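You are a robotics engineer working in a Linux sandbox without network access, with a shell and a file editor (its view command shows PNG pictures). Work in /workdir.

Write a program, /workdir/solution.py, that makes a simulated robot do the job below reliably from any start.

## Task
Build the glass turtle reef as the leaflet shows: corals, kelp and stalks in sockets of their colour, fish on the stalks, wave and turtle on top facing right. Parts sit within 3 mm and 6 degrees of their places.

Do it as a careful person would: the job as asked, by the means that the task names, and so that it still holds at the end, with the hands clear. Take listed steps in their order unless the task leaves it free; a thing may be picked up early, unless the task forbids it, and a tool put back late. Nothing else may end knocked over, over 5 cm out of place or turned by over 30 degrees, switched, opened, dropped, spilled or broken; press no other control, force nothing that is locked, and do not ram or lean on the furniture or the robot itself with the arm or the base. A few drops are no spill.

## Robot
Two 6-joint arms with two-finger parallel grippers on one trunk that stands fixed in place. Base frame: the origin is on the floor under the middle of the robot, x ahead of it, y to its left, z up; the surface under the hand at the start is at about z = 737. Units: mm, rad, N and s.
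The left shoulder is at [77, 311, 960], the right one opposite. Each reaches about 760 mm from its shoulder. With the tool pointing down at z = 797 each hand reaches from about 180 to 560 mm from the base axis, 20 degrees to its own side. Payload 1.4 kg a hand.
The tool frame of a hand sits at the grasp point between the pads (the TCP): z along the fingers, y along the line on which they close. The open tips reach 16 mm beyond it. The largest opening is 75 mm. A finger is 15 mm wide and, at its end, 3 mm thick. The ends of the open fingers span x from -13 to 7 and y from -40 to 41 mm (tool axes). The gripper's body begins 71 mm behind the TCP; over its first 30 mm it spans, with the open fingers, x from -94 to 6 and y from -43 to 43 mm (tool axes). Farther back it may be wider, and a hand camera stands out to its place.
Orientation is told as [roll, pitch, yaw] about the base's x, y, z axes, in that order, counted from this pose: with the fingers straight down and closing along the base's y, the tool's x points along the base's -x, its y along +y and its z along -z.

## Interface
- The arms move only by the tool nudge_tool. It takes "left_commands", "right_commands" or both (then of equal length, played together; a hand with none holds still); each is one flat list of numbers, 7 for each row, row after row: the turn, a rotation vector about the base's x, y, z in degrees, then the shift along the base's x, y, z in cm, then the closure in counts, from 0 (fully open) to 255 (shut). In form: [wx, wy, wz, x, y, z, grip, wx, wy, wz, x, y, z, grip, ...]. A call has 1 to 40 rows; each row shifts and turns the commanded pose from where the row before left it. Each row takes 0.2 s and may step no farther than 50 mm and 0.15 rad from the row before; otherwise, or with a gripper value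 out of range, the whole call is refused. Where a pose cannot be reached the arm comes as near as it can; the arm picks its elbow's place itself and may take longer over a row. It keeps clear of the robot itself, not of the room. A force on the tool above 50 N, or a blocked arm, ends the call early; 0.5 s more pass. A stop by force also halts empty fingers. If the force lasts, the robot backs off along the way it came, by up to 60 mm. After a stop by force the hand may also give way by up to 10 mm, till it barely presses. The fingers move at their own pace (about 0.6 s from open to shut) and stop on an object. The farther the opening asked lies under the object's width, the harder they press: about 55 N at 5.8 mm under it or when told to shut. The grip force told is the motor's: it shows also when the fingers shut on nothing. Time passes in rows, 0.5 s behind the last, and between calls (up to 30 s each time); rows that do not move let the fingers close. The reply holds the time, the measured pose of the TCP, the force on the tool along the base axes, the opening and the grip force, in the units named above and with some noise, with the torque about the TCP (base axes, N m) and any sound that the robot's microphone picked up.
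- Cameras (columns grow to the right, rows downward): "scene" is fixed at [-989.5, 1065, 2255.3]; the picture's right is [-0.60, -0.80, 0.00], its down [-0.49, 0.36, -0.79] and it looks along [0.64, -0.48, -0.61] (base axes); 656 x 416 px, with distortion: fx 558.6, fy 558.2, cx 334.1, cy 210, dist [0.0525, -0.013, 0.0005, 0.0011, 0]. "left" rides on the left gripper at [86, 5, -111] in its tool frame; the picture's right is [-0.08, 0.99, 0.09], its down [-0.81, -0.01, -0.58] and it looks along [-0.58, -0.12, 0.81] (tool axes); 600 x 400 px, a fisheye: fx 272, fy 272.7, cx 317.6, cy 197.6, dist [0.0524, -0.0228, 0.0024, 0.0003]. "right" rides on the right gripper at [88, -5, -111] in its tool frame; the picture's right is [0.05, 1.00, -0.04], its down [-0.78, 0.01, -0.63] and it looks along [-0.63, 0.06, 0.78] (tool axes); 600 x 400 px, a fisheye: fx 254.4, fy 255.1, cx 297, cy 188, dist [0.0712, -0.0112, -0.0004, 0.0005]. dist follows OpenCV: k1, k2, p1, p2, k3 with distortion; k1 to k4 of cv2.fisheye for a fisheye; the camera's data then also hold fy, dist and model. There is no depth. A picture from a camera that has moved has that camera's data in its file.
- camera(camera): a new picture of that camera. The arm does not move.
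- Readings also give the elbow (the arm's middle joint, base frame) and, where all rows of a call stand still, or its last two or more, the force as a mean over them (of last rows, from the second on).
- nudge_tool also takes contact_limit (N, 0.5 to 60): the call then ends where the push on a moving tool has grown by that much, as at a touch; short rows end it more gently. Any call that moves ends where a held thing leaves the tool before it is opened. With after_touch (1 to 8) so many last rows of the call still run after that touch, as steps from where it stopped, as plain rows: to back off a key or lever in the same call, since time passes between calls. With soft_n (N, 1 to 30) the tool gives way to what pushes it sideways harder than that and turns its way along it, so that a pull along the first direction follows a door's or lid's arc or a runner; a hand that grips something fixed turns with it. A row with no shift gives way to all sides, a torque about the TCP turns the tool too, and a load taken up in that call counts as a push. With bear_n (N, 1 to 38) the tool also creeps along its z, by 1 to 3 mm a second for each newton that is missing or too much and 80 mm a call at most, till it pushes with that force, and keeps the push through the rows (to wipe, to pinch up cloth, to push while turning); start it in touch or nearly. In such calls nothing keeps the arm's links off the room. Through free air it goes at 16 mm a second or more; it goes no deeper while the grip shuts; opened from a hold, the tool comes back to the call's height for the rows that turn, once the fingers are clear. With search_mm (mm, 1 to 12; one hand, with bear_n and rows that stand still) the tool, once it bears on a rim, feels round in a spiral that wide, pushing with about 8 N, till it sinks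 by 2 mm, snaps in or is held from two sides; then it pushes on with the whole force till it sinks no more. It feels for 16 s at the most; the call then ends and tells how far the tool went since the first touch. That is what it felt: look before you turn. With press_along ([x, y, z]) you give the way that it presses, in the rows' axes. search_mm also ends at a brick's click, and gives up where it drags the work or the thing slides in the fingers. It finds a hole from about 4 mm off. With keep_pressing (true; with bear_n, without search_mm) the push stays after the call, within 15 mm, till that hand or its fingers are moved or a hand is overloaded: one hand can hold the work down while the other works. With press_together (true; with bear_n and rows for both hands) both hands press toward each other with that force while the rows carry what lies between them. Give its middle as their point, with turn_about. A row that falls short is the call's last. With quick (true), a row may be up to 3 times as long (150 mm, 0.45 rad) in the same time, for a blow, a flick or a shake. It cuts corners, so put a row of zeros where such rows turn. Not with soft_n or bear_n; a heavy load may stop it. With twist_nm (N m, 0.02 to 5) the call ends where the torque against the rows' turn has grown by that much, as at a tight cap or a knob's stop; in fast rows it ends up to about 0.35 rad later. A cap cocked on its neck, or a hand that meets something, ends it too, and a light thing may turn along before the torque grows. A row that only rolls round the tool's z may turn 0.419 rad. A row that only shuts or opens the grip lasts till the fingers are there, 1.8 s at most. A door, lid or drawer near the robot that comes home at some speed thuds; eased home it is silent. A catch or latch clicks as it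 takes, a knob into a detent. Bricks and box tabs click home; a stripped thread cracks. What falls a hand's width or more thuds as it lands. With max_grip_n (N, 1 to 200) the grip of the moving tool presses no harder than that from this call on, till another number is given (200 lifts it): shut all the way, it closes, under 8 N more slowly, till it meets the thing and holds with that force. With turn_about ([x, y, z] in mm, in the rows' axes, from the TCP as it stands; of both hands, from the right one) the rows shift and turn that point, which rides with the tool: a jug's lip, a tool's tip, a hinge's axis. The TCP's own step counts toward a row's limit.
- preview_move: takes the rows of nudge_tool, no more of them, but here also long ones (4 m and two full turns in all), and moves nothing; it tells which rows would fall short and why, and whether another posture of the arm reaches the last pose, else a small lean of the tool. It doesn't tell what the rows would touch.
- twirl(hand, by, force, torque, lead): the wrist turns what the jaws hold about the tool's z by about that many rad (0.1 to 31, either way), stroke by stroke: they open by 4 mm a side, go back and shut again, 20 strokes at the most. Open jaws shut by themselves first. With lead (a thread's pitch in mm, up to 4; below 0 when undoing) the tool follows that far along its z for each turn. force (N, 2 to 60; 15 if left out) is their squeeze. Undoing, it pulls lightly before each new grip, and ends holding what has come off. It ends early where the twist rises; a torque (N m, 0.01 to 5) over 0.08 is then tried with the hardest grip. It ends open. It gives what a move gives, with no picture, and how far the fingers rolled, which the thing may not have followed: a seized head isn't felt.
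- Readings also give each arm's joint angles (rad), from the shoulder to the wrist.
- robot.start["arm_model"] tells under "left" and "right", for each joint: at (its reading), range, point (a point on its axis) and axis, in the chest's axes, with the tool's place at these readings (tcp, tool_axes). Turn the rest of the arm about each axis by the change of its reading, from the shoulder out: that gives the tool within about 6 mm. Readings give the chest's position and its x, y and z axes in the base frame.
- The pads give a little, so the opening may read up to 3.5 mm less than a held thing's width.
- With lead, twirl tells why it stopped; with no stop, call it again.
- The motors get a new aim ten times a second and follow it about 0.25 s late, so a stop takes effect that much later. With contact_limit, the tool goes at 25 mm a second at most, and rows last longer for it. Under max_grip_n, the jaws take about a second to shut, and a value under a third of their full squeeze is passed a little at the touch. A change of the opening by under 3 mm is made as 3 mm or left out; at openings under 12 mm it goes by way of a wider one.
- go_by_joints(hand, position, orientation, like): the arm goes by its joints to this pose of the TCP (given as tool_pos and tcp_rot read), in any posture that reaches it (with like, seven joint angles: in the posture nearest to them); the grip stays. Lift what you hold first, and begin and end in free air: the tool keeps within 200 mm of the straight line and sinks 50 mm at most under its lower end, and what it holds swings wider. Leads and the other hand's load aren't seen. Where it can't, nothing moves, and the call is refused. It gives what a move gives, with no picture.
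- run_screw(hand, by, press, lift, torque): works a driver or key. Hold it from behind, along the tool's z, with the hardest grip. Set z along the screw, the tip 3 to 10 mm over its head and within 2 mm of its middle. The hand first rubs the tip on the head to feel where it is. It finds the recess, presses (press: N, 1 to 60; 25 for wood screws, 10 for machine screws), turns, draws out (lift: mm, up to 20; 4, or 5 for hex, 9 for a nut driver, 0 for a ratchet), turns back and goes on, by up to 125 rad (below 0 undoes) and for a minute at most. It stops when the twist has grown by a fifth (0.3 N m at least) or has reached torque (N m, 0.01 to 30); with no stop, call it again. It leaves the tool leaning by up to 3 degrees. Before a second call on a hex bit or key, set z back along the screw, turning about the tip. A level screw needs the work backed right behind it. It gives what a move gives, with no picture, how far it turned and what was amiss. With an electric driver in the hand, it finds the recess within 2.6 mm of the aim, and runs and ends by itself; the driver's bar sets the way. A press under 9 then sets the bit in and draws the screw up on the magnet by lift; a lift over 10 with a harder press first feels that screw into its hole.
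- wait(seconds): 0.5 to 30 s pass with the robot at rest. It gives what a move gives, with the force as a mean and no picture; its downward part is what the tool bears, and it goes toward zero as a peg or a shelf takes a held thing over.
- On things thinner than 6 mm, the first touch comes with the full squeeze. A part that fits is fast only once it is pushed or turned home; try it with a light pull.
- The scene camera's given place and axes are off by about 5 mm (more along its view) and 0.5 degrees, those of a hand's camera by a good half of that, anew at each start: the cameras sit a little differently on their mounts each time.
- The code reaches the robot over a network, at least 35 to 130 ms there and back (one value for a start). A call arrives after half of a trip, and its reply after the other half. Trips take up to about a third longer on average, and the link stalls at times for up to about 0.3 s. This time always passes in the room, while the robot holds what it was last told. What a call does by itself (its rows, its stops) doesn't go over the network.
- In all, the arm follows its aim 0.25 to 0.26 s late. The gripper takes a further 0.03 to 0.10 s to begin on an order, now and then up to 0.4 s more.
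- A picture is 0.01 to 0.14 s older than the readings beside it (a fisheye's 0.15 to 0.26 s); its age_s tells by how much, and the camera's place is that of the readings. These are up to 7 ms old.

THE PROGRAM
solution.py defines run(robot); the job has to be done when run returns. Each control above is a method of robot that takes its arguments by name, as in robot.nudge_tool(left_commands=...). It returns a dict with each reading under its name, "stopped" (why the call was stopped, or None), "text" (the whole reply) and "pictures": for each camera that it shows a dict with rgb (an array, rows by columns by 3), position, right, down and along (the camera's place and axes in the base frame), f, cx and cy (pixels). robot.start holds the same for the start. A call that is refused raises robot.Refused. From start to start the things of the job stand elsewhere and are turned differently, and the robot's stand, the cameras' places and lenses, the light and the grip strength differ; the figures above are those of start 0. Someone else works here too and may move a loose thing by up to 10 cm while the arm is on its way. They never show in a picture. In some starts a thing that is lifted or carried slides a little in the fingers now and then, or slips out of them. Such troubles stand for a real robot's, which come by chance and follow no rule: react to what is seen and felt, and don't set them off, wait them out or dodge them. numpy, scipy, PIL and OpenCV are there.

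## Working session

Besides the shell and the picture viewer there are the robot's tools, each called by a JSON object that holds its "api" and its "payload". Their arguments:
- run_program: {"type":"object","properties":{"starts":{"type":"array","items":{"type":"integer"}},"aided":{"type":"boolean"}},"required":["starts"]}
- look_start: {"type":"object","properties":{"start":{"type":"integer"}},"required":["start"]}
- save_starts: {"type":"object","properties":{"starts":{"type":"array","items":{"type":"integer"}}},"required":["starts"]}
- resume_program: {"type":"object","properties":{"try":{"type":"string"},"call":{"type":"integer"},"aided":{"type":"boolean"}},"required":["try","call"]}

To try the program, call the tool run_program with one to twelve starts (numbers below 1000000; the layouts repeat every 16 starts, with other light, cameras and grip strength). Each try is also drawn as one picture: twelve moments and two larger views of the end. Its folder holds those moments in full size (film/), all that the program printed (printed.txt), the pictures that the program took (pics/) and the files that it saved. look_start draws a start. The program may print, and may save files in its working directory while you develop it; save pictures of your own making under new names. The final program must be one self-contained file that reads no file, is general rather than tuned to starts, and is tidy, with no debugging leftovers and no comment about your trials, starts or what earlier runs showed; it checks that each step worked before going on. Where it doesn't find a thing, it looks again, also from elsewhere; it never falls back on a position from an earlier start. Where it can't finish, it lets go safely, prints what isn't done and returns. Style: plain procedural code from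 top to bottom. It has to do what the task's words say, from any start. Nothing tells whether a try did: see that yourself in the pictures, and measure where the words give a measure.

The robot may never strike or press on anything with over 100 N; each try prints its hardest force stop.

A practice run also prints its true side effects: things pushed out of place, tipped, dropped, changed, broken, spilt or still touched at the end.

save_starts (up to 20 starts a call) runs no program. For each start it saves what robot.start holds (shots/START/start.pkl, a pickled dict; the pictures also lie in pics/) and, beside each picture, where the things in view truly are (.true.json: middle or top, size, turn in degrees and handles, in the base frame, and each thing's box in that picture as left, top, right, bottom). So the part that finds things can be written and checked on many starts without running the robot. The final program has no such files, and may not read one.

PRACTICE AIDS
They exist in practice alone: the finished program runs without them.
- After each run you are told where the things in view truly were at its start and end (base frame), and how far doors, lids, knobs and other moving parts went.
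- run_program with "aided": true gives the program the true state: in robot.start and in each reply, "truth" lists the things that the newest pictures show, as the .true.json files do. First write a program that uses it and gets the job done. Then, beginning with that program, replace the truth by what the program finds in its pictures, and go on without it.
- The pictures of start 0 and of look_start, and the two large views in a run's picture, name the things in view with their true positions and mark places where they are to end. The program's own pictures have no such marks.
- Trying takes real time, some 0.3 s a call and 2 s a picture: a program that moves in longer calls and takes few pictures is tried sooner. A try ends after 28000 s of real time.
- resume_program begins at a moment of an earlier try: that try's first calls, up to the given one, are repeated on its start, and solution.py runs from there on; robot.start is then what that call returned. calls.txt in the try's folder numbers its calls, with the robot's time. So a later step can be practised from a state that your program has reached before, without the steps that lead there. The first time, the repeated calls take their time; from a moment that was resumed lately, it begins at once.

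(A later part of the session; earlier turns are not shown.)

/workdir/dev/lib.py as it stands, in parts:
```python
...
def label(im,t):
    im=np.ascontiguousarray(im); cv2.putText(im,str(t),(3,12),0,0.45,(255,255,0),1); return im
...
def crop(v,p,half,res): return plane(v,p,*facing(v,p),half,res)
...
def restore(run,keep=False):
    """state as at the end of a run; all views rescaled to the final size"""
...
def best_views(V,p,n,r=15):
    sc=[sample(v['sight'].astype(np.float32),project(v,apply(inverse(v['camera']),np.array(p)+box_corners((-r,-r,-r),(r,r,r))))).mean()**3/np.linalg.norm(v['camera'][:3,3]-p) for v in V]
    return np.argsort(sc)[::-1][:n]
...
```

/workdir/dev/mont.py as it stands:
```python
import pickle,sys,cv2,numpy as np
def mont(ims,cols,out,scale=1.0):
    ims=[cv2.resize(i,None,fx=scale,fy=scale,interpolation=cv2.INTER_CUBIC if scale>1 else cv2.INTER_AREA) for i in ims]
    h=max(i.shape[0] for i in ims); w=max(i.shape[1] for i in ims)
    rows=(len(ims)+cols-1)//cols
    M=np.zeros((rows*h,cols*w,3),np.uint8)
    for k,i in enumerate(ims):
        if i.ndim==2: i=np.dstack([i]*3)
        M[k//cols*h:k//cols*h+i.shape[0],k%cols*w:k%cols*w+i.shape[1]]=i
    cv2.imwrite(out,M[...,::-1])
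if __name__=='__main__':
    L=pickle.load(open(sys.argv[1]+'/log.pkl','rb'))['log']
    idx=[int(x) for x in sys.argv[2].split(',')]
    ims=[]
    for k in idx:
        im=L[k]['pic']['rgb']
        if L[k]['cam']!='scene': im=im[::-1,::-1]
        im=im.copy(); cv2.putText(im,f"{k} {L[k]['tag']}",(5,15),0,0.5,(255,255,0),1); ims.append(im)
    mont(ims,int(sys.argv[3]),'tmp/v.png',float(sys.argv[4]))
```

```bash
cd /workdir; cat src/e_find.py src/f_move.py
```

```text
# ---------------------------------------------------------------- finding the parts
# A thing is a dict: its kind, its pose on the board (None while that is not known) and whether it is built in.


def ramp(value, width):
    return np.clip(0.5 + value / width, 0, 1)


def balance(view):
    """Takes the light's strength and the camera's colour cast out of a picture, by the surfaces that it shows."""
    seen, free = ARM[view["hand"]]["colours"], free_sight(view)
    for name, xs, ys, z in (("mat", range(-175, -85, 8), range(0, 281, 8), 0),
                            ("sand", range(-20, 31, 5), (50, 60, 70), BASE_TOP),
                            ("wood", (-45, -33, -21, 21, 33, 45), range(160, 275, 8), RACK_TOP)):
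        spots = np.array([(x, y * side, z) for x in xs for y in ys for side in (-1, 1)]) * size()
        pixels = project(view, apply(inverse(view["camera"]), spots))
        pixels = pixels[sample(free, pixels) > 0.99]
        if len(pixels) > 15 and view["located"]:
            seen[name] = np.median(sample(view["image"], pixels), 0) + 0.1
    gain = np.divide(COLOURS["mat"], seen["mat"])
    gain *= np.sqrt(sum(COLOURS["sand"]) / (gain @ seen["sand"]))
    red, green, blue = gain * seen["wood"]
    tint = WOOD_HUE / 60 - (green - blue) / max(red - blue, 20)
    view["image"] = np.maximum(view["image"] @ np.float32(gain[:, None] * [[1, tint, 0], [0, 1, 0], [0, -tint, 1]]), 0)


def blueness(image):
    return np.log(image + 12) @ np.float32((-1, 0.3, 0.7))


def likeness(image, colour):
    """How well, from 0 to 1, pixels have a part's colour."""
    hue, saturation, value = np.moveaxis(cv2.cvtColor(image, cv2.COLOR_RGB2HSV), -1, 0)
    if colour == "white":
        return ramp(0.13 - saturation, 0.06) * ramp(value - 170, 50)
    if colour == "glass":
        return ramp(blueness(image) - 0.065, 0.07) * ramp(42 - abs(hue - 212), 12)
    middle, half, least = HUES[colour]
    return (ramp(half - abs((hue - middle + 180) % 360 - 180), 4) * ramp(saturation - least, 0.15)
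            * ramp(saturation * value - 18, 12))


def hulls_of(thing, place=None):
    return [apply(thing["pose"] if place is None else place, piece["hull"] * size()) for piece in SHAPES[thing["kind"]]]


def known_things(but=None):
    return [thing for thing in JOB["things"] if thing["pose"] is not None and thing is not but]


def free_sight(view, thing=None, place=None):
    """The pixels in which neither a hand nor another part hides a thing at this place, or the board."""
    back, other = inverse(view["camera"]), view["other"]
    hulls = [apply(back @ other["tool"], hull) for hull in hand_hulls(other["gap"]) + WRIST_HULLS]
    behind = np.linalg.norm(middle_of(thing, back @ place)) if thing else np.inf
    for near in known_things(thing):
        if np.linalg.norm(apply(back, middle_of(near))) < behind or thing and colour_of(near) == colour_of(thing):
            hulls += hulls_of(near, back @ near["pose"])
    hidden = cv2.dilate(paint(np.zeros_like(view["sight"]), view, hulls), np.ones((3, 3)))
    return (view["sight"] * (1 - hidden)).astype(np.float32)


def colour_of(thing):
    return SHAPES[thing["kind"]][0]["colour"]


def middle_of(thing, place=None):
    return apply(thing["pose"] if place is None else place, CORES[thing["kind"]].mean(0) * size())


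def outline(view, thing, place):
    """Points of a thing that lie on its rim in this picture, with the rim's normals and the points' weights."""
    local, rows = inverse(view["camera"]) @ place, []
    for piece in SHAPES[thing["kind"]]:
        pixels = project(view, apply(local, piece["hull"] * size())).astype(np.float32)
        ring = cv2.convexHull(pixels, returnPoints=False)[:, 0]
        ring = np.r_[ring, ring[0]]
        sides = np.diff(pixels[ring], axis=0)
        way = np.r_[0, np.linalg.norm(sides, axis=1).cumsum()]
        spots = np.arange(0.7, way[-1], 2.0)
        points = np.column_stack([np.interp(spots, way, c) for c in piece["hull"][ring].T * size()])
        normals = unit(sides)[np.searchsorted(way, spots) - 1, ::-1] * (1, -1)
        rows.append(np.c_[points, normals, np.full(len(spots), piece["weight"])])
    rows = np.vstack(rows)
    body = paint(np.zeros(view["sight"].shape, np.float32), view, hulls_of(thing, local))
    rim = sample(body, project(view, apply(local, rows[:, :3])) + 2 * rows[:, 3:5]) < 0.3
    return rows[rim & (rows[:, 5] > 0)]


def find_rim(view, thing, place, free, reach):
    """The thing's rim points that show, each with the pixel where its edge is seen, and the weight of all in sight."""
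    rows, colour = outline(view, thing, place), colour_of(thing)
    pixels, normals = project(view, apply(inverse(view["camera"]) @ place, rows[:, :3])), rows[:, 3:5]
    steps = np.arange(-reach - 2, reach + 2.01, 0.5)
    grid = pixels[:, None] + normals[:, None] * steps[:, None]
    visible = sample(free, grid) > 0.99
    expected = visible[:, len(steps) // 2]
    if not expected.any():
        return np.zeros((0, 8)), 0
    profile = sum(sample(view["image"], grid + normals[:, None, ::-1] * (k, -k)) for k in (-1, 0, 1)) / 3
    inside = likeness(profile, colour)
    good = (inside[:, :-8] - inside[:, 8:] > 0.3) & visible[:, :-8] & visible[:, 8:]
    if colour == "glass":
        slope = 150 * (blueness(profile[:, 2:-6]) - blueness(profile[:, 6:-2]))
    else:
        slope = np.linalg.norm(profile[:, 2:-6] - profile[:, 6:-2], axis=2)
    good &= slope >= ndimage.maximum_filter1d(slope, 3, axis=1, mode="constant", cval=1e9)
    score = good * slope * np.exp(-0.5 * (steps[4:-4] / (0.7 * reach)) ** 2)
    seen = pixels + normals * (steps[4] + 0.5 * peak(slope, score.argmax(1)))[:, None]
    return np.c_[rows, seen][expected & (score.max(1) > 4)], rows[expected, 5].sum()


def fit_thing(thing, guess, views, doubt, reaches=(7, 4, 3, 2)):
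    """Lays a thing's outline on the pictures. Gives the pose, its covariance and the share of the rim that fits."""
    place, swell = guess, 0.0
    hold = np.linalg.inv(block_diag(doubt, 0.3 ** 2))
    frees = [free_sight(view, thing, guess) for view in views]
    for reach in reaches:
        rims = [find_rim(view, thing, place, free, reach) for view, free in zip(views, frees)]
        for _ in range(4):
            firmness, pull, fitting = hold.copy(), hold @ np.r_[difference(place, guess), swell], 0
            for view, (rows, _) in zip(views, rims):
                points = apply(place, rows[:, :3])
                miss, slope = edge_misses(view, view["camera"], points, rows[:, 6:], rows[:, 3:5])
                slopes, miss = np.c_[np.cross(points - place[:3, 3], slope), slope, np.ones(len(miss))], miss + swell
                weight = rows[:, 5] / (1 + (miss / (0.6 * reach)) ** 2) ** 2 / (0.5 * reach) ** 2
                firmness += slopes.T @ (slopes * weight[:, None])
                pull += slopes.T @ (weight * miss)
                fitting += rows[abs(miss) < 1.3, 5].sum()
            step = -np.linalg.solve(firmness, pull)
            place, swell = nudged(place, step), swell + step[6]
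    return place, np.linalg.inv(firmness)[:6, :6], fitting / (sum(expected for _, expected in rims) + 3)


def evidence(view, colour, free, blur):
    """A map that is 1 where a colour shows, -1 where it does not, and 0 where that can't be seen."""
    seen = likeness(cv2.GaussianBlur(view["image"], (0, 0), 0.7), colour)
    return cv2.GaussianBlur((2 * seen - 1) * free, (0, 0), blur)


def support(views, maps, points):
    """What the pictures together say for these points having the colour; a no counts more than a yes."""
    total = 0
    for view, seen in zip(views, maps):
        value = sample(seen, project(view, apply(inverse(view["camera"]).astype(np.float32), points)))
        total = total + np.where(value < 0, 1.5 * value, value)
    return total


def lay_on(core, blob, axes):
    """From each of many turns, the nearest pose in which a part's core and a cloud of points cover each other."""
    poses = pose(axes, blob.mean(0) - axes @ core.mean(0))
    for _ in range(10):
        local = apply(inverse(poses).astype(np.float32), blob)
        squares = (local ** 2).sum(2)[..., None] - 2 * local @ core.T + (core ** 2).sum(1)
        a = np.concatenate([core[squares.argmin(2)], np.tile(core, (len(poses), 1, 1))], 1)
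        b = np.concatenate([np.tile(blob, (len(poses), 1, 1)), blob[squares.argmin(1)]], 1)
        u, _, v = np.linalg.svd((b - b.mean(1, keepdims=True)).swapaxes(1, 2) @ a)
        u[..., 2] *= np.linalg.det(u @ v)[:, None]
        poses = pose(u @ v, b.mean(1) - (u @ v @ a.mean(1)[..., None])[..., 0])
    return poses


def search_thing(thing, views):
    """Looks for a thing anywhere on the table, lying any way. True if it is found; it then has its pose."""
    thing["pose"], random = None, np.random.default_rng(len(JOB["sightings"]))
    core, colour = (CORES[thing["kind"]] * size()).astype(np.float32), colour_of(thing)
    centre = pose(None, core.mean(0))
    core = core - core.mean(0)
    radius = np.linalg.norm(core, axis=1).max()
    rings = [(drum((12.5, BASE_TOP)) + np.r_[place, 0]) * size() for place in SOCKETS]
    frees = [paint(free_sight(view), view, [apply(inverse(view["camera"]), ring) for ring in rings], 0) for view in views]
    maps = [evidence(view, colour, free, 0.6 + core.std() / 15) for view, free in zip(views, frees)]
    ground, pitch = fixed_heights(), 3.0 + radius // 45
    spots = np.moveaxis(np.mgrid[-320:125:pitch, -380:380:pitch, 3:1.7 * radius + 12:1.5 * pitch], 0, -1)
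    floor = height_at(ground, spots)
    spots[..., 2] += floor
    votes = np.maximum(support(views, maps, spots) - 1, 0) * (floor < 50)
    for _ in range(3):
        mass = ndimage.gaussian_filter(votes, 0.5 * core.std() / pitch, mode="constant")
        close = np.linalg.norm(spots - spots.reshape(-1, 3)[mass.argmax()], axis=-1) < 1.7 * radius
        if (votes[close] > 0).sum() < 5:
            break
        blob = random.choice(spots[close], 80, p=np.float64(votes[close]) / np.float64(votes[close]).sum())
        votes[close] = 0
        faces = Rotation.create_group("O").as_matrix()
        resting = pose(np.vstack([turn(EZ * yaw) @ faces for yaw in np.arange(6) * np.pi / 12]), blob.mean(0))
        corners = apply(resting, np.vstack(hulls_of(thing, inverse(centre))))
        resting[:, 2, 3] -= (corners[..., 2] - height_at(ground, corners)).min(1)
        poses = np.r_[resting, lay_on(core, blob, Rotation.random(150, random).as_matrix())]
        for keep, stride in ((len(poses), 0.1), (80, 0.06), (40, 0.03)):
            poses, scores = poses[:keep], np.full(keep, -np.inf)
            for k in range(int(170 / np.sqrt(keep))):
                steps = random.normal(size=(keep, 6)) * np.r_[0.4, 0.4, 1, np.array([2, 2, 0.7]) * core.std()]
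                tried = nudged(poses, (k > 0) * stride * steps)
                points = apply(tried.astype(np.float32), core)
                score = np.where(points[..., 2] > height_at(ground, points), support(views, maps, points), -2).mean(1)
                poses[score > scores], scores = tried[score > scores], np.maximum(score, scores)
            poses, scores = poses[np.argsort(-scores)], -np.sort(-scores)
        fits = []
        while len(poses) and len(fits) < 5 and scores[0] > -1:
            fits.append(fit_thing(thing, poses[0] @ inverse(centre), views, np.diag([0.3] * 3 + [10] * 3) ** 2,
                                  (9, 7, 5, 4, 3, 2)))
            unlike = (poses[:, :3, :3] * poses[0, :3, :3]).sum((1, 2)) < 2.8
            note("   guess %.1f %.2f" % (scores[0], fits[-1][2]), fits[-1][0][:3, 2])  # DEV
            poses, scores = poses[unlike], scores[unlike]
        place, _, share = max(fits, key=lambda fit: fit[2], default=(None, None, 0))
        note("search", thing["kind"], blob.mean(0), "share %.2f" % share, *([] if place is None else [place[:3, 3], "up", place[:3, 2], "x", place[:3, 0]]))  # DEV
        if share > 0.25:
            thing["pose"] = place
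            return True
    return False


def find_pegs(views):
    """Tells which peg stands in which hole of the racks."""
    pegs = [thing for thing in JOB["things"] if thing["kind"] in PEGS and thing["pose"] is None]
    frees, scores = [free_sight(view) for view in views], {}
    for peg in pegs:
        if peg["kind"] not in scores:
            points = apply(rack_poses(peg["kind"]), CORES[peg["kind"]] * size())
            points = points[:, points[0, :, 2] > RACK_TOP * size() + 1]
            maps = [evidence(view, colour_of(peg), free, 0.5) for view, free in zip(views, frees)]
            scores[peg["kind"]] = support(views, maps, points).mean(1) / (support(views, frees, points).mean(1) + 0.3)
            note(peg["kind"], scores[peg["kind"]])  # DEV
    for k, hole in zip(*linear_sum_assignment([np.maximum(scores[peg["kind"]], -0.3) for peg in pegs], maximize=True)):
        if scores[pegs[k]["kind"]][hole] > -0.3:
            pegs[k]["pose"] = rack_poses(pegs[k]["kind"])[hole]


# ---------------------------------------------------------------- moving


def counts(gap):
    return float(np.clip(round(255 - gap * 3.375), 0, 255))


def play(hand, path, rest=1, **options):
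    """Runs through poses of the motors, one a row; True if the hand was not stopped on the way."""
    arm = ARM[hand]
    path = list(path) or [arm["command"]]
    path += [path[-1]] * rest
    for first in range(0, len(path), 40):
        rows, q = [], arm_joints(hand, read_pose(hand))[0]
        for aim in path[first:first + 40]:
            step = difference(aim, arm["command"])
            rows += [*np.degrees(step[:3]).round(4), *(step[3:] / 10).round(4), arm["grip"]]
            arm["command"] = aim
        JOB["reading"] = JOB["robot"].nudge_tool(**{hand + "_commands": [float(v) for v in rows]}, **options)
        arm["slack"] = np.clip(arm["slack"] + q - arm_joints(hand, read_pose(hand))[0], -PLAY, PLAY)
        lag = difference(arm["command"], read_pose(hand))
        note(" move", hand, len(rows) // 7, "at", tool_now(hand)[:3, 3], "lag", lag[3:], "%.1f" % np.degrees(np.linalg.norm(lag[:3])), "F", JOB["reading"][hand + "_wrist_force"], "gap", opening(hand), JOB["reading"][hand + "_grasp_force"], JOB["reading"]["stopped"] or "", extra_text(JOB["reading"]))  # DEV
        if JOB["reading"]["stopped"] or "out of reach" in JOB["reading"]["text"] or np.linalg.norm(lag[3:]) > 25:
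            arm["command"] = read_pose(hand)
            return False
    return True


def motor_pose(hand, tool):
    """The pose to command so that the tool truly gets to this pose on the board."""
    q = motor_joints(hand, nudged(tool, -local_error(hand, tool)))[0]
    link = arm_joints(hand, read_pose(hand))[0] + ARM[hand]["slack"]
    return arm_chain(hand, q - np.clip(ARM[hand]["slack"] + 3 * (link - q), -PLAY, PLAY))[-1]


def line(a, b, stride, twist=0.1):
    """Poses from a (left out) to b, at most stride mm and twist rad apart."""
    way = difference(b, a)
    count = int(max(1, np.ceil(np.linalg.norm(way[3:]) / stride), np.ceil(np.linalg.norm(way[:3]) / twist)))
    return [nudged(a, way * k / count) for k in range(1, count + 1)]


def glide(hand, tool, stride=10.0, rest=1, **options):
    """A straight move to a pose on the board."""
    return play(hand, line(ARM[hand]["command"], motor_pose(hand, tool), stride), rest, **options)


def settle(hand, tool, spot, within=0.35):
    """Leads the command on past the joints' friction, till the spot that rides with the tool is where it should be."""
    rider = apply(inverse(tool), spot)
    for _ in range(6):
        miss = spot - apply(tool_now(hand), rider)
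        note("  settle", miss)  # DEV
        if np.linalg.norm(miss * (1, 1, 0.4)) < within:
            break
        step = board_from_base(hand)[:3, :3].T @ np.clip(0.7 * miss, -3, 3)
        if not play(hand, [shifted(ARM[hand]["command"], step)], 1):
            break


def grip(hand, gap, **options):
    ARM[hand]["grip"] = counts(gap)
    return play(hand, [], 2, **options)
```

```bash
cd /workdir; cat src/g_plan.py src/h_survey.py src/i_grip.py
```

```text
# ---------------------------------------------------------------- keeping clear
# Everything that is in the way goes into a map of heights over the board, one cell a millimetre.

MAP_CORNER = np.array([-460, -640])
MAP_CELLS = (800, 1280)
MARGINS = (1, 2, 4, 7, 12)


def stamp(heights, hull, top=None):
    corners = cv2.convexHull(((hull[:, 1::-1] - MAP_CORNER[::-1]) * 8).round().astype(np.int32))
    low = np.maximum(corners.min((0, 1)) // 8, 0)
    high = np.maximum(corners.max((0, 1)) // 8 + 2, 0)
    window = heights[low[1]:high[1], low[0]:high[0]]
    if window.size:
        inside = cv2.fillConvexPoly(np.zeros(window.shape, np.uint8), corners - 8 * low, 1, shift=3) > 0
        window[inside] = np.maximum(window[inside], hull[:, 2].max() if top is None else top)


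def fixed_heights():
    """The table, the leaflet, the board and the robot's own platform."""
    heights = np.empty(MAP_CELLS, np.float32)
    ahead = np.arange(MAP_CELLS[0])[:, None] + MAP_CORNER[0] - LEAFLET_FOOT * size()
    heights[:] = TABLE_TOP + np.clip(ahead * np.tan(np.radians(60)), 0, LEAFLET_HEIGHT)
    for hull in FIXTURES:
        stamp(heights, hull * size())
    for hull in [PLATFORM] + [drum((60, 50)) + foot for foot in ARM_FOOT.values()]:
        stamp(heights, apply(board_from_base(), hull))
    return heights


def height_at(heights, points):
    cells = (points[..., :2] - (MAP_CORNER - 0.5).astype(np.float32)).astype(np.int32)
    return heights[cells[..., 0].clip(0, MAP_CELLS[0] - 1), cells[..., 1].clip(0, MAP_CELLS[1] - 1)]


def obstacles(but=None):
    """Height maps of all that stands about, widened by each of the margins."""
    heights = fixed_heights()
    for thing in known_things(but):
        if not thing["hand"]:
            for hull in hulls_of(thing):
                stamp(heights, hull)
    if any(thing["pose"] is None and thing["kind"] == "wave" for thing in JOB["things"]):
        heights = np.maximum(heights, 130)
    return [cv2.dilate(heights, (np.hypot(*np.mgrid[-m:m + 1, -m:m + 1]) < m + 0.5).astype(np.uint8)) for m in MARGINS]


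def skin(hull, pitch):
    """Points all over a convex body, about a pitch apart."""
    shares = np.mgrid[0:41, 0:41].reshape(2, -1).T / 40
    shares = np.c_[shares, 1 - shares.sum(1)][shares.sum(1) <= 1]
    points = np.vstack([shares @ hull[face] for face in ConvexHull(hull).simplices])
    points = points[np.argsort(-np.linalg.norm(points - hull.mean(0), axis=1))]
    return np.r_[hull, points[np.unique((points // pitch).astype(int) @ (1, 1000, 1000000), return_index=True)[1]]]


FINGER_SKIN = np.r_[skin(np.array(FINGER_HULLS[0], float), 3.5), skin(np.array(FINGER_HULLS[1], float), 8)]
BODY_SKIN = np.vstack([skin(hull, 10) for hull in (box_corners((-97, -50, -90), (11, 50, -46)), WRIST_HULLS[2])]
                      + [skin(hull, 20) for hull in WRIST_HULLS[:2]])
LINK_SKINS = {1: skin(block(40, 45, 100, 300), 40), 2: skin(box_corners((-95, -40, 0), (-25, 40, 280)), 35),
              3: skin(box_corners((-110, -36, 0), (30, 36, 110)), 25)}


def hand_skin(gap, load=None):
    """Points all over the hand, and over the load that it holds, in the tool's axes."""
    finger = FINGER_SKIN + EY * gap / 2
    return np.vstack([finger, finger * (1, -1, 1), BODY_SKIN] + ([] if load is None else [load]))


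def load_skin(hand):
    thing = ARM[hand]["held"]
    return thing and np.vstack([skin(hull, 6) for hull in hulls_of(thing, thing["seat"])])


def arm_skin(hand, q, points):
    """Points on the board that cover an arm at these joint readings, with these points of its tool."""
    links = [(board_from_base(hand) @ link).astype(np.float32) for link in arm_chain(hand, q + joint_errors(hand, q))]
    return np.concatenate([apply(links[k], cloud) for k, cloud in {6: points, **LINK_SKINS}.items()], -2)


def clearance(maps, points, above):
    """For each cloud of points, how many of the margins it keeps while it stays this far above everything."""
    level = np.zeros(len(points), int)
    for k, heights in enumerate(maps):
        still = level == k
        level[still] += (points[still, :, 2] - above > height_at(heights, points[still])).all(1)
    return level


def joints_now(hand):
    return arm_joints(hand, ARM[hand]["command"])[0]


def arm_tree(hand):
    return cKDTree(arm_skin(hand, joints_now(hand), hand_skin(opening(hand), load_skin(hand))[::3]))


def apart(tree, points):
    """How far each cloud of points stays from the other arm."""
    return np.minimum(tree.query(points[:, ::7], distance_upper_bound=60)[0].min(1), 60)


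def joint_path(hand, stops):
    """Joint readings from stop to stop, close enough together for a row each."""
    path = []
    for a, b in zip(stops, stops[1:]):
        tools = arm_chain(hand, np.linspace(a, b, 9))[-1]
        steps = inverse(tools[:-1]) @ tools[1:]
        rows = max(np.linalg.norm(steps[:, :3, 3], axis=1).max() / 24,
                   np.linalg.norm(turn_vector(steps[:, :3, :3]), axis=1).max() / 0.11)
        path += list(np.linspace(a, b, int(8 * rows) + 2)[1:])


def route(hand, goal, maps):
    """A way by the joints that keeps above the things and off the other arm, or None."""
    start, tree, random = joints_now(hand), arm_tree(other_hand(hand)), np.random.default_rng(0)
    points, best, least = hand_skin(opening(hand), load_skin(hand)), None, np.inf
    ends = clearance(maps, arm_skin(hand, np.array([start, goal]), points), 3)
    for k in range(90):
        vias = np.array([start, goal]) - np.array([0, 0.12, 0.04, 0, 0, 0]) * min(k, 3)
        if k > 3:
            vias += random.normal(size=(2, 6)) * (0.25, 0.25, 0.25, 0.4, 0.3, 0.3)
        stops = np.r_[[start], np.clip(vias, JOINT_LOW + 0.02, JOINT_HIGH - 0.02), [goal]] if k else [start, goal]
        path = joint_path(hand, stops)
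        cloud = arm_skin(hand, np.r_[path, (path + np.r_[[start], path[:-1]]) / 2], points)
        level = clearance(maps, cloud, 12)
        tight = level < 3
        cost = 0.1 * len(path) + ((len(maps) - level) ** 2).sum() / 10
        if (cost < least and (clearance(maps, cloud[tight], 2) >= min(3, *ends)).all()
                and apart(tree, cloud[1:len(path)]).min(initial=60) > 25):
            best, least = path, cost
        if best is not None and (k >= 3 and least < 0.1 * len(best) + 6 or k >= 30 or least <= 0.1 * len(best)):
            break
    note("route", hand, k, "%.1f" % least, None if best is None else len(best), ends)  # DEV
    return best


def travel(hand, goal, rest=3, may_park=True):
    """Takes an arm to these joint readings; the other arm makes way if it has to. True if it got there."""
    maps = obstacles()
    there = arm_skin(hand, np.linspace(joints_now(hand), goal, 6)[1:], hand_skin(60, load_skin(hand)))
    if may_park and apart(arm_tree(other_hand(hand)), there).min() < 45:
        park(other_hand(hand))
    path = route(hand, goal, maps)
    return path is not None and play(hand, arm_chain(hand, path)[-1], rest)


def park(hand):
    return travel(hand, np.array([0.7 if hand == "left" else -0.7, -0.2, 1.7, 1.1, 0, 0]), 0, False)


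def viewpoint(hand, spot, distance, earlier=(), thing=None, slope=0.9):
    """Joint readings from which the hand's camera sees a spot well, from another side than the earlier views."""
    random, count, seat = np.random.default_rng(len(JOB["sightings"])), 12000, camera_seat(hand)
    toward = apply(inverse(board_from_base(hand)), spot) - ARM_FOOT[hand]
    q = random.uniform((-0.9, 0, 1.5, -0.1, -1.2, -1.95), (0.9, 0, 1.5, 2.2, 1.2, 1.95), (count, 6))
    q[:, 0] += np.arctan2(toward[1], toward[0])
    tools = true_pose(hand, q)
    aims = unit(np.c_[random.uniform((-0.5, -0.5), (-0.25, 0.5), (count, 2)), np.ones(count)])
    sights = (tools[:, :3, :3] @ aims[..., None])[..., 0]
    ranges = distance * (1 + 1.5 * random.random(count) ** 2)
    tools[:, :3, 3] = spot - sights * ranges[:, None] - tools[:, :3, :3] @ seat[:3, 3]
    q, room = motor_joints(hand, tools)
    pixels = project(ARM[hand]["lens"], apply(inverse(tools @ seat), EDGES[::16, :3] * size()))
    board = sample(open_sight(hand, ARM[hand]["lens"]).astype(np.float32), pixels).mean(1)
    cost = (2 * np.log(ranges) + 1.5 * (np.arcsin(-sights[:, 2]) - slope) ** 2 - 3 * np.minimum(board, 0.4)
            + 0.1 * abs(q - joints_now(hand)).sum(1) + 0.5 * abs(aims[:, 1]))
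    for view in earlier:
        cost += 2 * (sights @ unit(spot - view["camera"][:3, 3])) ** 4
    order = np.argsort(cost)
    maps, tree, points = obstacles(), arm_tree(other_hand(hand)), hand_skin(opening(hand))[::2]
    screens = obstacles(thing)[0] if thing else fixed_heights()
    for some in np.array_split(order[room[order] > 0.05][:1200], 12):
        cloud = arm_skin(hand, q[some].reshape(-1, 6), points)
        lines = spot - sights[some, None] * np.arange(15, distance, 6)[:, None]
        good = ((clearance(maps[-1:], cloud, 20) > 0) & (apart(tree, cloud) > 50) & (clearance([screens], lines, 0) > 0)
                & (tree.query(lines[:, 3:], distance_upper_bound=14)[0].min(1) > 14))
        if good.any():
            return q[some[good.argmax()]]
    return None


def look_at(hand, spot, distance, earlier=(), thing=None, slope=0.9):
    """A list with a picture of a spot by this hand, or an empty one if it can't get a view of it."""
    goal = viewpoint(hand, np.asarray(spot, float), distance, earlier, thing, slope)
    return [look(hand)] if goal is not None and travel(hand, goal, may_park=False) else []


def nearer_hand(spot):
    return HANDS[int(apply(inverse(board_from_base()), spot)[1] < 0)]


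def rack_poses(kind):
    return pose(None, np.c_[RACK_HOLES, np.full(len(RACK_HOLES), RACK_TOP - (14.5 if kind == "stalk" else 12.6))] * size())


# ---------------------------------------------------------------- the first look round


def find_board():
    """Raises both hands and looks from there until each has seen the board."""
    refit()
    for hand, side in zip(HANDS, (1, -1)):
        ARM[hand]["grip"] = counts(20)
        for _ in range(6):
            if joints_now(hand)[1] < -0.45:
                any(play(hand, [shifted(ARM[hand]["command"], (18, 0, rise))], 0) for rise in (30, 14, 5, 0))
        lookout = np.array([-0.3 * side, 0.15, 1.55, 1.1, 0, 0.1 * side])
        play(hand, arm_chain(hand, joint_path(hand, [joints_now(hand), lookout]))[-1], 3)
    views = {}
    for change in ((0, 0, 0, 0, 0, 0), (0.2, 0.1, -0.2, 0, 0, 0.3), (-0.15, -0.1, 0, 0.2, 0, -0.3)):
        for hand, side in zip(HANDS, (1, -1)):
            if hand not in views or not views[hand]["located"]:
                goal = joints_now(hand) + np.array(change) * (side, 1, 1, 1, side, side)
                if any(change):
                    play(hand, arm_chain(hand, joint_path(hand, [joints_now(hand), goal]))[-1], 3)
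                views[hand] = look(hand)
    return [view for view in views.values() if view["located"]]


def look_round(views):
    """Each hand looks at its rack and at the front of the mat from several sides."""
    for hand, side in zip(HANDS, (1, -1)):
        park(other_hand(hand))
        own = []
        for spot, gap in (((0, 200 * side, 20), 60), ((-40, 200 * side, 20), 25), ((0, 0, 20), 45),
                          ((-170, 80 + 40 * side, 20), 15), ((-170, 20 + 60 * side, 20), 35)):
            ARM[hand]["grip"] = counts(gap)
            own += look_at(hand, spot, 270, own[-1:])
        seat_camera(hand, own)
        views += [view for view in own if view["located"]]
    for view in views:
        view["camera"] = pose(view["camera"][:3, :3], view["camera"][:3, 3] * size() / view["size"])
    return views


def find_things(views):
    """Looks for each part where the kit keeps it, and for the rest all over the table."""
    find_pegs(views)
    for kind, stands, rise in (("fish", FISH_STANDS, 0), ("turtle", [TURTLE_STAND], -12)):
        for thing, stand in zip([thing for thing in JOB["things"] if thing["kind"] == kind], stands):
            home = pose(turn(-EZ * np.pi / 2), (stand + EZ * rise) * size())
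            place, _, share = fit_thing(thing, home, views, np.diag([0.01, 0.01, 0.3, 1, 1, 0.3]) ** 2)
            note("home", kind, "%.2f" % share, difference(place, home) * [57, 57, 57, 1, 1, 1])  # DEV
            thing["pose"] = place if share > 0.3 else None
    for thing in JOB["things"][::-1]:
        if thing["pose"] is None:
            search_thing(thing, views)


# ---------------------------------------------------------------- choosing a grip

PAD = np.array([-1.0, 0.0, 6.0])
TIGHTNESS = np.array([np.inf, 6, 3, 1.2, 0.4, 0])


def rate(hand, tools, gap, maps, lift):
    """What speaks against each of these poses for a hand that comes straight down to it; inf rules it out."""
    q, room = motor_joints(hand, tools)
    room = np.minimum(room, motor_joints(hand, shifted(tools, EZ * lift))[1])
    cost = np.where(room > 0.03, 10 * np.maximum(0.2 - room, 0), np.inf)
    if (room > 0.03).any():
        cost[room > 0.03] += TIGHTNESS[clearance(maps, arm_skin(hand, q[room > 0.03], hand_skin(gap)), 1)]
    return cost
```

```bash
cd /workdir; cat dev/lib.py dev/harness.py dev/build.py dev/x_feel.py dev/x_scan.py dev/shapefit.py dev/sf_wave.py; ls runs; ls runs/013_start29 runs/013_start29/pics | head -60; cat runs/013_start29/notes.txt | tail -40
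```

```text
import sys,glob,pickle,cv2,json,os,numpy as np
sys.path.insert(0,'/workdir/dev'); os.chdir('/workdir')
from mont import mont
import build
exec(build.source(False,[]).replace('_run = run','_run = globals().get("run")'),globals())
def load(run):
    """views of a run with their rgb"""
    if not os.path.isdir(str(run)): run=sorted(glob.glob(f'runs/*_start{run}/rec.pkl'))[-1][:-8]
    R=pickle.load(open(run+'/rec.pkl','rb'))
    f=[x for x in sorted(glob.glob(run+'/pics/*.png'),key=lambda s:int(os.path.basename(s).split('_')[0])) if '/000_' not in x]
    cams=[i for i,c in enumerate(R['calls']) if c[0]=='camera']
    for v in R['views']:
        v['file']=f[cams.index(v['n']-1)]
        v['rgb']=cv2.imread(v['file'])[...,::-1].copy()
    return R
def label(im,t):
    im=np.ascontiguousarray(im); cv2.putText(im,str(t),(3,12),0,0.45,(255,255,0),1); return im
def plane(v,origin,ex,ey,half,res):
    """picture of the plane origin+ex*u+ey*w (u right, w up), true mm"""
    hx,hy=(half,half) if np.isscalar(half) else half
    u,w=np.meshgrid(np.arange(-hx,hx,1/res),np.arange(hy,-hy,-1/res))
    P=np.asarray(origin,float)+u[...,None]*np.asarray(ex,float)+w[...,None]*np.asarray(ey,float)
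    px=project(v,apply(inverse(v['camera']),P)).astype(np.float32)
    return cv2.remap(v.get('show',v['rgb']),px,None,cv2.INTER_CUBIC)
def top(v,origin,half,res): return plane(v,origin,(0,-1,0),(1,0,0),half,res)
def facing(v,p):
    d=unit(np.asarray(p,float)-v['camera'][:3,3]); ex=unit(np.cross(d,EZ)); return ex,np.cross(ex,d)
def crop(v,p,half,res): return plane(v,p,*facing(v,p),half,res)
def grid(im,res,step=10):
    im=im.copy(); h,w=im.shape[:2]
    for k in range(-40,41):
        for j in range(-40,41):
            cv2.circle(im,(int(w/2+k*step*res),int(h/2+j*step*res)),2 if k==j==0 else 1,(255,0,0) if k*j==0 else (255,255,0),-1)
    return im
def sight(v):
    rows, columns = np.indices(v["rgb"].shape[:2])
    hidden = (np.hypot(columns - v["cx"], rows - v["cy"]) > 1.1 * v["f"]).astype(np.uint8)
    hulls = hand_hulls(v['gap']) + [box_corners((-80, -36, -150), (-8, 36, -80))]
    return 1 - cv2.dilate(paint(hidden, v, [apply(inverse(v['seat']), hull) for hull in hulls]), np.ones((3, 3)))
NAME={'brain coral':'brain','anemone':'anemone','tube sponge':'sponge','fish stalk':'stalk','staghorn coral':'staghorn','kelp frond':'kelp','little fish':'fish'}
def truth(start):
    """true things of a layout in board mm: (kind, middle, size, yaw)"""
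    k=start%16; k=21 if k==5 else k
    x,y,a,s=json.load(open('dev/boards.json'))[str(k)]
    T={}
    for f in glob.glob(f'shots/{k}/pics/*.true.json'):
        d=json.load(open(f)); d=d['things'] if isinstance(d,dict) else d
        for t in d:
            if t['name'] in NAME: T[tuple(t['centre'])]=t
    z0=np.median([t['centre'][2] for t in T.values() if t['name']=='tube sponge'])-27.7*s
    return [(NAME[t['name']],turn(-EZ*a)@(np.array(t['centre'])-(x,y,z0)),t) for t in T.values()],s
class FakeRobot:
    def __init__(s,start): s.start=start
def restore(run,keep=False):
    """state as at the end of a run; all views rescaled to the final size"""
    R=load(run); begin(FakeRobot(R['start'])); JOB['fit']=R['fit']; JOB['things']=[]
    for v in R['views']:
        v['camera'][:3,3]*=size()/v['size']; v['image']=v['rgb'].astype(np.float32); v['sight']=sight(v)
        v.setdefault('other',dict(tool=pose(None,(0,0,3000)),gap=0)); balance(v)
        v['show']=np.clip(v['image'],0,255).astype(np.uint8)
    if keep: JOB['things']=R['things']
    return R
def overlay(v,things,p,half,res,colour=(255,255,255)):
    im=crop(v,p,half,res); ex,ey=facing(v,p); c=v['camera'][:3,3]; d=unit(np.asarray(p)-c); h,w=im.shape[:2]
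    for t in things:
        if t['pose'] is None: continue
        old=[q['weight'] for q in SHAPES[t['kind']]]
        for q in SHAPES[t['kind']]: q['weight']=1
        P=apply(t['pose'],outline(v,t,t['pose'])[:,:3])-c
        for q,o in zip(SHAPES[t['kind']],old): q['weight']=o
        P=P*(((p-c)@d)/(P@d))[:,None]+c-p
        for q in P: cv2.circle(im,(int((w/2+q@ex*res)*4),int((h/2-q@ey*res)*4)),3,colour,-1,shift=2)
    return im
def best_views(V,p,n,r=15):
    sc=[sample(v['sight'].astype(np.float32),project(v,apply(inverse(v['camera']),np.array(p)+box_corners((-r,-r,-r),(r,r,r))))).mean()**3/np.linalg.norm(v['camera'][:3,3]-p) for v in V]
    return np.argsort(sc)[::-1][:n]
COUNT=dict(anemone=2,brain=2,staghorn=3,sponge=3,stalk=3,kelp=2,fish=3,wave=1,turtle=1)
PAINT=dict(red=(255,0,0),orange=(255,140,0),yellow=(255,255,0),green=(0,200,0),teal=(0,220,220),purple=(150,50,255),pink=(255,130,200),glass=(60,100,255))
def classes(v):
    im=cv2.GaussianBlur(v['image'],(0,0),.7)
    return dict(v,show=np.clip(sum(likeness(im,c)[...,None]*np.array(p) for c,p in PAINT.items()),0,255).astype(np.uint8))


# ---- development harness (never in the final file)
import pickle as _pickle, time as _time, traceback as _tb
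np.set_printoptions(precision=2, suppress=True, linewidth=250)
_REC = dict(calls=[], views=[], t0=_time.time())
def note(*a):
    print("[%d]" % len(_REC["calls"]), *a, file=_REC.get("out"))
def keep_view(v):
    _REC["views"].append(dict({k: x for k, x in v.items() if not (isinstance(x, np.ndarray) and x.size > 1000) and k != "masks"}, n=len(_REC["calls"]), seat=camera_seat(v["hand"]), board=board_from_base()))
def extra_text(r):
    skip = ("left_", "right_", "chest", "time_s", "stopped", "text", "truth", "pictures", "left joints allow", "right joints allow")
    return {k: v for k, v in r.items() if not k.startswith(skip)} or ""
class _Rec:
    def __init__(s, robot): s.r = robot; s.start = robot.start; s.Refused = robot.Refused
    def __getattr__(s, name):
        def call(**kw):
            try: r = getattr(s.r, name)(**kw)
            except s.Refused as e:
                _REC["calls"].append((name, kw, str(e))); note("REFUSED", e); raise
            c = dict(r); c["pictures"] = {k: {a: b for a, b in p.items() if a != "rgb"} for k, p in r["pictures"].items()}
            _REC["calls"].append((name, kw, c))
            return r
        return call
_run = run
def run(robot):
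    _REC["out"] = open("notes.txt", "w", buffering=1)
    try: _run(_Rec(robot))
    except Exception:
        note(_tb.format_exc()); raise
    finally:
        note("real %.0f s cpu %.0f s" % (_time.time() - _REC["t0"], _time.process_time()))
        _pickle.dump(dict(start=robot.start, calls=_REC["calls"], views=_REC["views"], fit=JOB.get("fit"), things=JOB.get("things")), open("rec.pkl", "wb"))
import sys,glob,os
os.chdir('/workdir')
def source(final=False,extra=()):
    s=''.join(open(f).read() for f in sorted(glob.glob('src/*.py')))
    if final: return ''.join(l for l in s.splitlines(True) if not l.rstrip().endswith('# DEV'))
    return s+''.join('\n\n'+open(f).read() for f in extra)+open('dev/harness.py').read()
if __name__=='__main__':
    final=sys.argv[1:2]==['final']
    s=source(final,[] if final else sys.argv[1:]); compile(s,'solution.py','exec'); open('solution.py','w').write(s); print(len(s.splitlines()),'lines')
def run(robot):
    begin(robot)
    JOB['things']=[dict(kind=k,pose=None,hand=None) for k,n in dict(anemone=2,brain=2,staghorn=3,sponge=3,stalk=3,kelp=2,fish=3,wave=1,turtle=1).items() for _ in range(n)]
    find_things(look_round(find_board()))
    for k,tips in (('anemone',(38,33,27,15)),('brain',(34,24,15)),('staghorn',(44,38,31,23,15)),('sponge',(42,35,27,15)),('kelp',(60,50,40,30,23,15)),('stalk',(58,50,35)),('fish',(22,12,3))):
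      for t in sorted([t for t in known_things() if t['kind']==k],key=lambda t:t['pose'][0,3])[:1]:
        p=t['pose'][:3,3]; hand=nearer_hand(p); maps=obstacles(t)
        for yaw in ((0,.8,1.6,2.4) if k in ('staghorn','sponge','kelp') else (0,) ):
            T=pose(t['pose'][:3,:3]@tool_axes([yaw,yaw+np.pi],0),p+EZ*(15*size()+15)); c=rate(hand,T,32,maps,50)
            if not np.isfinite(c.min()): note('FEEL',k,yaw,'no'); continue
            T=T[c.argmin()]; top=shifted(T,EZ*(tips[0]+2)); ARM[hand]['grip']=counts(32)
            if not travel(hand,motor_joints(hand,top)[0]): continue
            look(hand); out=[]
            for z in tips:
                G=shifted(T,EZ*(z-15)*size()); glide(hand,G,6); settle(hand,G,G[:3,3]); grip(hand,0,max_grip_n=10); a=opening(hand)
                if z==tips[-2]: look(hand,True); grip(hand,0,max_grip_n=200); a=(a,opening(hand),JOB['reading'][hand+'_grasp_force'])
                out.append((z,a)); grip(hand,32)
            note('FEEL',k,yaw,out); glide(hand,top)
    note(size())
def run(robot):
    begin(robot)
    JOB['things']=[dict(kind=k,pose=None,hand=None) for k,n in dict(anemone=2,brain=2,staghorn=3,sponge=3,stalk=3,kelp=2,fish=3,wave=1,turtle=1).items() for _ in range(n)]
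    V = look_round(find_board())
    find_pegs(V)
    for t in JOB['things']:
        if t['pose'] is None: search_thing(t, V)
    for k,n,d in (('wave',6,150),('turtle',5,140),('fish',5,110),('anemone',2,110),('brain',2,110),('staghorn',2,110),('sponge',2,110),('kelp',2,110),('stalk',2,110)):
        ts=[t for t in known_things() if t['kind']==k]
        if not ts: continue
        t=min(ts,key=lambda t:t['pose'][0,3]+.1*abs(t['pose'][1,3])); p=middle_of(t); W=[]
        for i in range(n):
            hand=nearer_hand(p) if i<n/2+.5 or k not in ('wave','turtle') else other_hand(nearer_hand(p))
            if abs(joints_now(other_hand(hand))[0])<.69 or abs(joints_now(other_hand(hand))[5])>.01: park(other_hand(hand))
            W+=look_at(hand,p,d,W,t,(0.3,0.4,1.3)[i%3])
            note('view',k,W[-1]['camera'][:3,3]-p if W else None)
exec(open('dev/lib.py').read())
from scipy.optimize import least_squares
def signed(view,local,bodies,px):
    d=np.full(len(px),1e9)
    for b in bodies:
        p=project(view,apply(local,b)); r=p[cv2.convexHull(p.astype(np.float32),returnPoints=False)[:,0]]
        n=unit(np.roll(r,-1,0)-r)[:,::-1]*(1,-1)
        d=np.minimum(d,(px@n.T-(r*n).sum(1)).max(1))
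    return d
def fit_shape(kind,make,p0,sig,cases,reaches=(8,6,5,4,3,3,3),tilt=None):
    """cases: dicts with V, thing, size, fit, things; make(p)->pieces"""
    p=np.array(p0,float); sig=np.broadcast_to(sig,p.shape)
    for c in cases: c['pose0']=c['thing']['pose'].copy()
    for reach in reaches:
        SHAPES[kind]=make(p); n=len(p); N=n+6*len(cases)
        H=np.zeros((N,N)); g=np.zeros(N); H[:n,:n]=np.diag(sig**-2.); g[:n]=(p-p0)/sig**2; stats=[]
        B=[[q['hull'] for q in make(p+.05*np.eye(n+1)[k,:n])] for k in range(n+1)]
        for i,c in enumerate(cases):
            JOB['fit']=c['fit']; JOB['things']=c['things']; t=c['thing']; s=size(); idx=np.r_[:n,n+6*i:n+6*i+6]; a=b=0
            hold=np.array(c.get('doubt',[.3]*3+[10]*3))**-2.
            H[idx[n:],idx[n:]]+=hold; g[idx[n:]]+=hold*difference(t['pose'],c['pose0'])
            for v in c['V']:
                rows,e=find_rim(v,t,t['pose'],free_sight(v,t,t['pose']),reach); b+=e
                if len(rows)<5: continue
                px=rows[:,6:]; back=inverse(v['camera']); S=np.diag([s,s,s,1])
                r=signed(v,back@t['pose']@S,B[n],px); a+=rows[abs(r)<1.3,5].sum()
                J=[(signed(v,back@t['pose']@S,B[k],px)-r)/.05 for k in range(n)]
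                J+=[(signed(v,back@nudged(t['pose'],e*np.eye(6)[k])@S,B[n],px)-r)/e for k,e in enumerate([.001]*3+[.05]*3)]
                J=np.array(J).T; w=1/(1+(r/(.6*reach))**2)**2/(.7*reach)**2
                H[np.ix_(idx,idx)]+=J.T@(J*w[:,None]); g[idx]+=J.T@(w*r)
            stats.append(a/(b+1))
        d=-np.linalg.solve(H,g); p+=d[:n]
        for i,c in enumerate(cases): c['thing']['pose']=nudged(c['thing']['pose'],d[n+6*i:n+6*i+6])
        print(reach,np.array(stats),'step %.2f'%abs(d[:n]).max())
    SHAPES[kind]=make(p)
    return p
def loose_search(t,V):
    src=build.source().split('def search_thing')[1].split('\ndef ')[0]
    import re
    d={}; exec('def f'+re.sub(r'if share > .*:','if True:',src),globals(),d); d['f'](t,V)
exec(open('dev/shapefit.py').read())
E=np.array([(-2.9,26,9.2,12),(-9.1,37.3,10.5,15),(-15.3,51.9,10.2,20),(-17.7,66.8,9.8,22),(-14.5,82.3,9,22),(-5.2,93.7,8,22),(7.5,99.4,7,21),(20.9,98.2,6,20),(32.1,90.8,5,17),(36,79.8,4,14),(30.3,70.7,2.5,11),(23,70,1,7)])*[.93,.94,.88,1]
def make(p):
    e=p[:48].reshape(-1,4); tx,ty,tz,fx,fy,fz=p[48:]
    body=limb(*[(x,0,z,a,b,a if k else 4) for k,(x,z,a,b) in enumerate(e)])
    return pieces('glass',1,block(tx,ty,0,tz),block(fx,fy,tz,fz),*body)+pieces('white',0,block(11,9.7,94,112))
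p0=np.r_[E.ravel(),4.3,7,13.5,11,11.5,21]
SHAPES['wave']=make(p0); CORES['wave']=core_points(SHAPES['wave']); cases=[]
for st in (16,17,19,23,26,30,28,22):
    V=restore(st)['views']; V=[v for i,v in enumerate(V) if i>1 and np.linalg.norm(v['camera'][:3,3]-V[i-1]['camera'][:3,3])>5]
    t=dict(kind='wave',pose=None,hand=None); JOB['things']=[t]; loose_search(t,V)
    cases.append(dict(V=[V[i] for i in best_views(V,middle_of(t),7)],thing=t,fit=JOB['fit'],things=[t]))
    if st in (23,28):
        a=np.arctan2(*t['pose'][1::-1,0]); t['pose']=pose(turn(EZ*a),t['pose'][:3,3]*[1,1,0]); cases[-1]['doubt']=[1e-4,1e-4,.3,10,10,.01]
p=fit_shape('wave',make,p0,np.r_[np.tile([2,2,1.5,3],12),1,1,1,1.5,2,1.5],cases)
print(p[:48].reshape(-1,4).round(1).tolist(),p[48:])
ims=[]
for c in cases[2:5]:
    JOB['fit']=c['fit']; t=c['thing']
    for v in c['V'][:6]: ims.append(overlay(v,[t],middle_of(t),70,1.8))
mont(ims,6,'tmp/m.png')
002_start0
004_start1
005_start1
006_start1
006_start10
006_start7
007_start1
009_start16
009_start17
009_start18
010_start19
010_start20
010_start21
010_start22
010_start23
010_start24
010_start25
010_start26
010_start27
010_start28
010_start29
010_start30
011_start27
011_start29
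011_start39
012_start29
013_start29
runs/013_start29:
calls.txt
film
film.png
notes.txt
pics
printed.txt
rec.pkl
solution.py

runs/013_start29/pics:
000_left.json
000_left.png
000_right.json
000_right.png
000_scene.json
000_scene.png
022_left.json
022_left.png
023_right.json
023_right.png
027_left.json
027_left.png
030_left.json
030_left.png
032_left.json
032_left.png
035_left.json
035_left.png
039_right.json
039_right.png
042_right.json
042_right.png
044_right.json
044_right.png
047_right.json
047_right.png
[36] look right 446/588  [-0.03  0.01  0.09  0.56 -0.61 -0.14] 
[36] route right 0 1.8 18 [5 5]
[37]  move right 21 at [-169.24  -62.11  183.72] lag [-1.93 -0.88  0.12] 0.3 F [-0.7, 0.1, -0.9] gap 34.6 0.0  
[38] look right 422/508  [ 0.15 -0.2   0.11  1.4  -0.22  0.02] 
[38] seat right [ 1.77  0.14 -1.64] kin [ 2.12  0.72 -2.79] bloom 0.27 244 0.29
[38] anemone [-1.43 -1.44 -1.45 -1.19 -1.38 -1.21 -1.43 -1.06 -1.45 -1.44  0.62 -1.36 -1.44 -1.45 -1.45  0.6  -1.43 -1.42]
[38] brain [ 0.51 -1.28 -1.3  -1.44  0.49 -1.33 -1.38 -1.45 -1.22 -1.23 -1.44 -1.43 -1.45 -1.36 -1.29 -1.44 -1.28 -1.43]
[38] staghorn [-1.43 -1.38 -1.39 -1.43 -1.37 -1.42 -1.44 -1.44 -1.45 -1.44 -1.41  0.68  0.61 -1.41 -1.45 -1.42 -1.43  0.72]
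[38] sponge [-1.43 -1.44 -1.45  0.64 -1.31  0.53 -1.41  0.65 -1.45 -1.44 -1.44 -1.43 -1.45 -1.45 -1.45 -1.44 -1.43 -1.42]
[38] stalk [-1.43 -1.45 -1.45 -1.44 -1.43 -1.43  0.62 -1.45  0.13 -1.43 -1.44 -1.43 -1.44 -1.43 -1.44 -1.44 -1.43 -1.42]
[38] kelp [-1.43 -1.44 -1.44 -1.44 -1.43 -1.43 -1.34 -1.45 -1.05  0.78 -1.41 -1.43 -1.44 -1.43  0.71 -1.35 -1.43 -1.43]
[38] home fish 0.83 [-0.05  0.03  0.48  0.16  0.22  0.27]
[38] home fish 0.84 [-0.16  0.07  1.7   0.16  2.02  0.52]
[38] home fish 0.81 [-0.12  0.1  -2.57  0.84  2.23  0.13]
[38] home turtle 0.69 [ 0.35  0.55  0.03 -0.09 -0.66 -0.01]
[38] search wave [-202.25   12.3    42.64] share 0.00
[38]    guess 3.4 0.94 [-0.01  0.01  1.  ]
[38]    guess 3.4 0.95 [ 0.01 -0.01 -1.  ]
[38]    guess 3.3 0.94 [-0.01  0.01  1.  ]
[38]    guess 3.2 0.94 [ 0.01 -0.01 -1.  ]
[38]    guess 3.2 0.94 [-0.01  0.01  1.  ]
[38] search stalk [ -91.06 -159.31   31.63] share 0.95 [ -90.81 -159.83   64.33] up [ 0.01 -0.01 -1.  ] x [-0.96  0.28 -0.01]
[38] FEEL anemone 0 no
[38] FEEL brain 0 no
[38] FEEL staghorn 0 no
[38] FEEL staghorn 0.8 no
[38] FEEL staghorn 1.6 no
[38] FEEL staghorn 2.4 no
[38] FEEL sponge 0 no
[38] FEEL sponge 0.8 no
[38] FEEL sponge 1.6 no
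[38] FEEL sponge 2.4 no
[38] FEEL kelp 0 no
[38] FEEL kelp 0.8 no
[38] FEEL kelp 1.6 no
[38] FEEL kelp 2.4 no
[38] FEEL stalk 0 no
[38] FEEL fish 0 no
[38] 1.023451109872311
[38] real 64 s cpu 10 s
```

View /workdir/start0/pics/000_right.png

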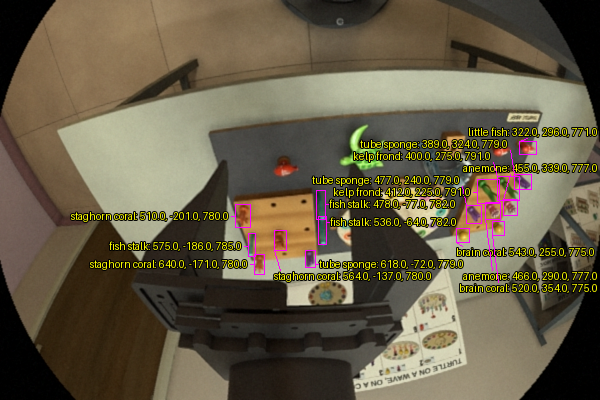

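```bash
cd /workdir; cat > dev/t4.py <<'E'
exec(open('dev/lib.py').read())
R=restore(29); V=R['views']; p=np.array([-202,12,43.])
ims=[label(crop(V[i],p,90,1.6),str(i)+' '+str((V[i]['camera'][:3,3]-p).round())) for i in best_views(V,p,8,30)]
mont(ims,4,'tmp/m.png')
E
python3 dev/t4.py
```

```text
(no output)
```

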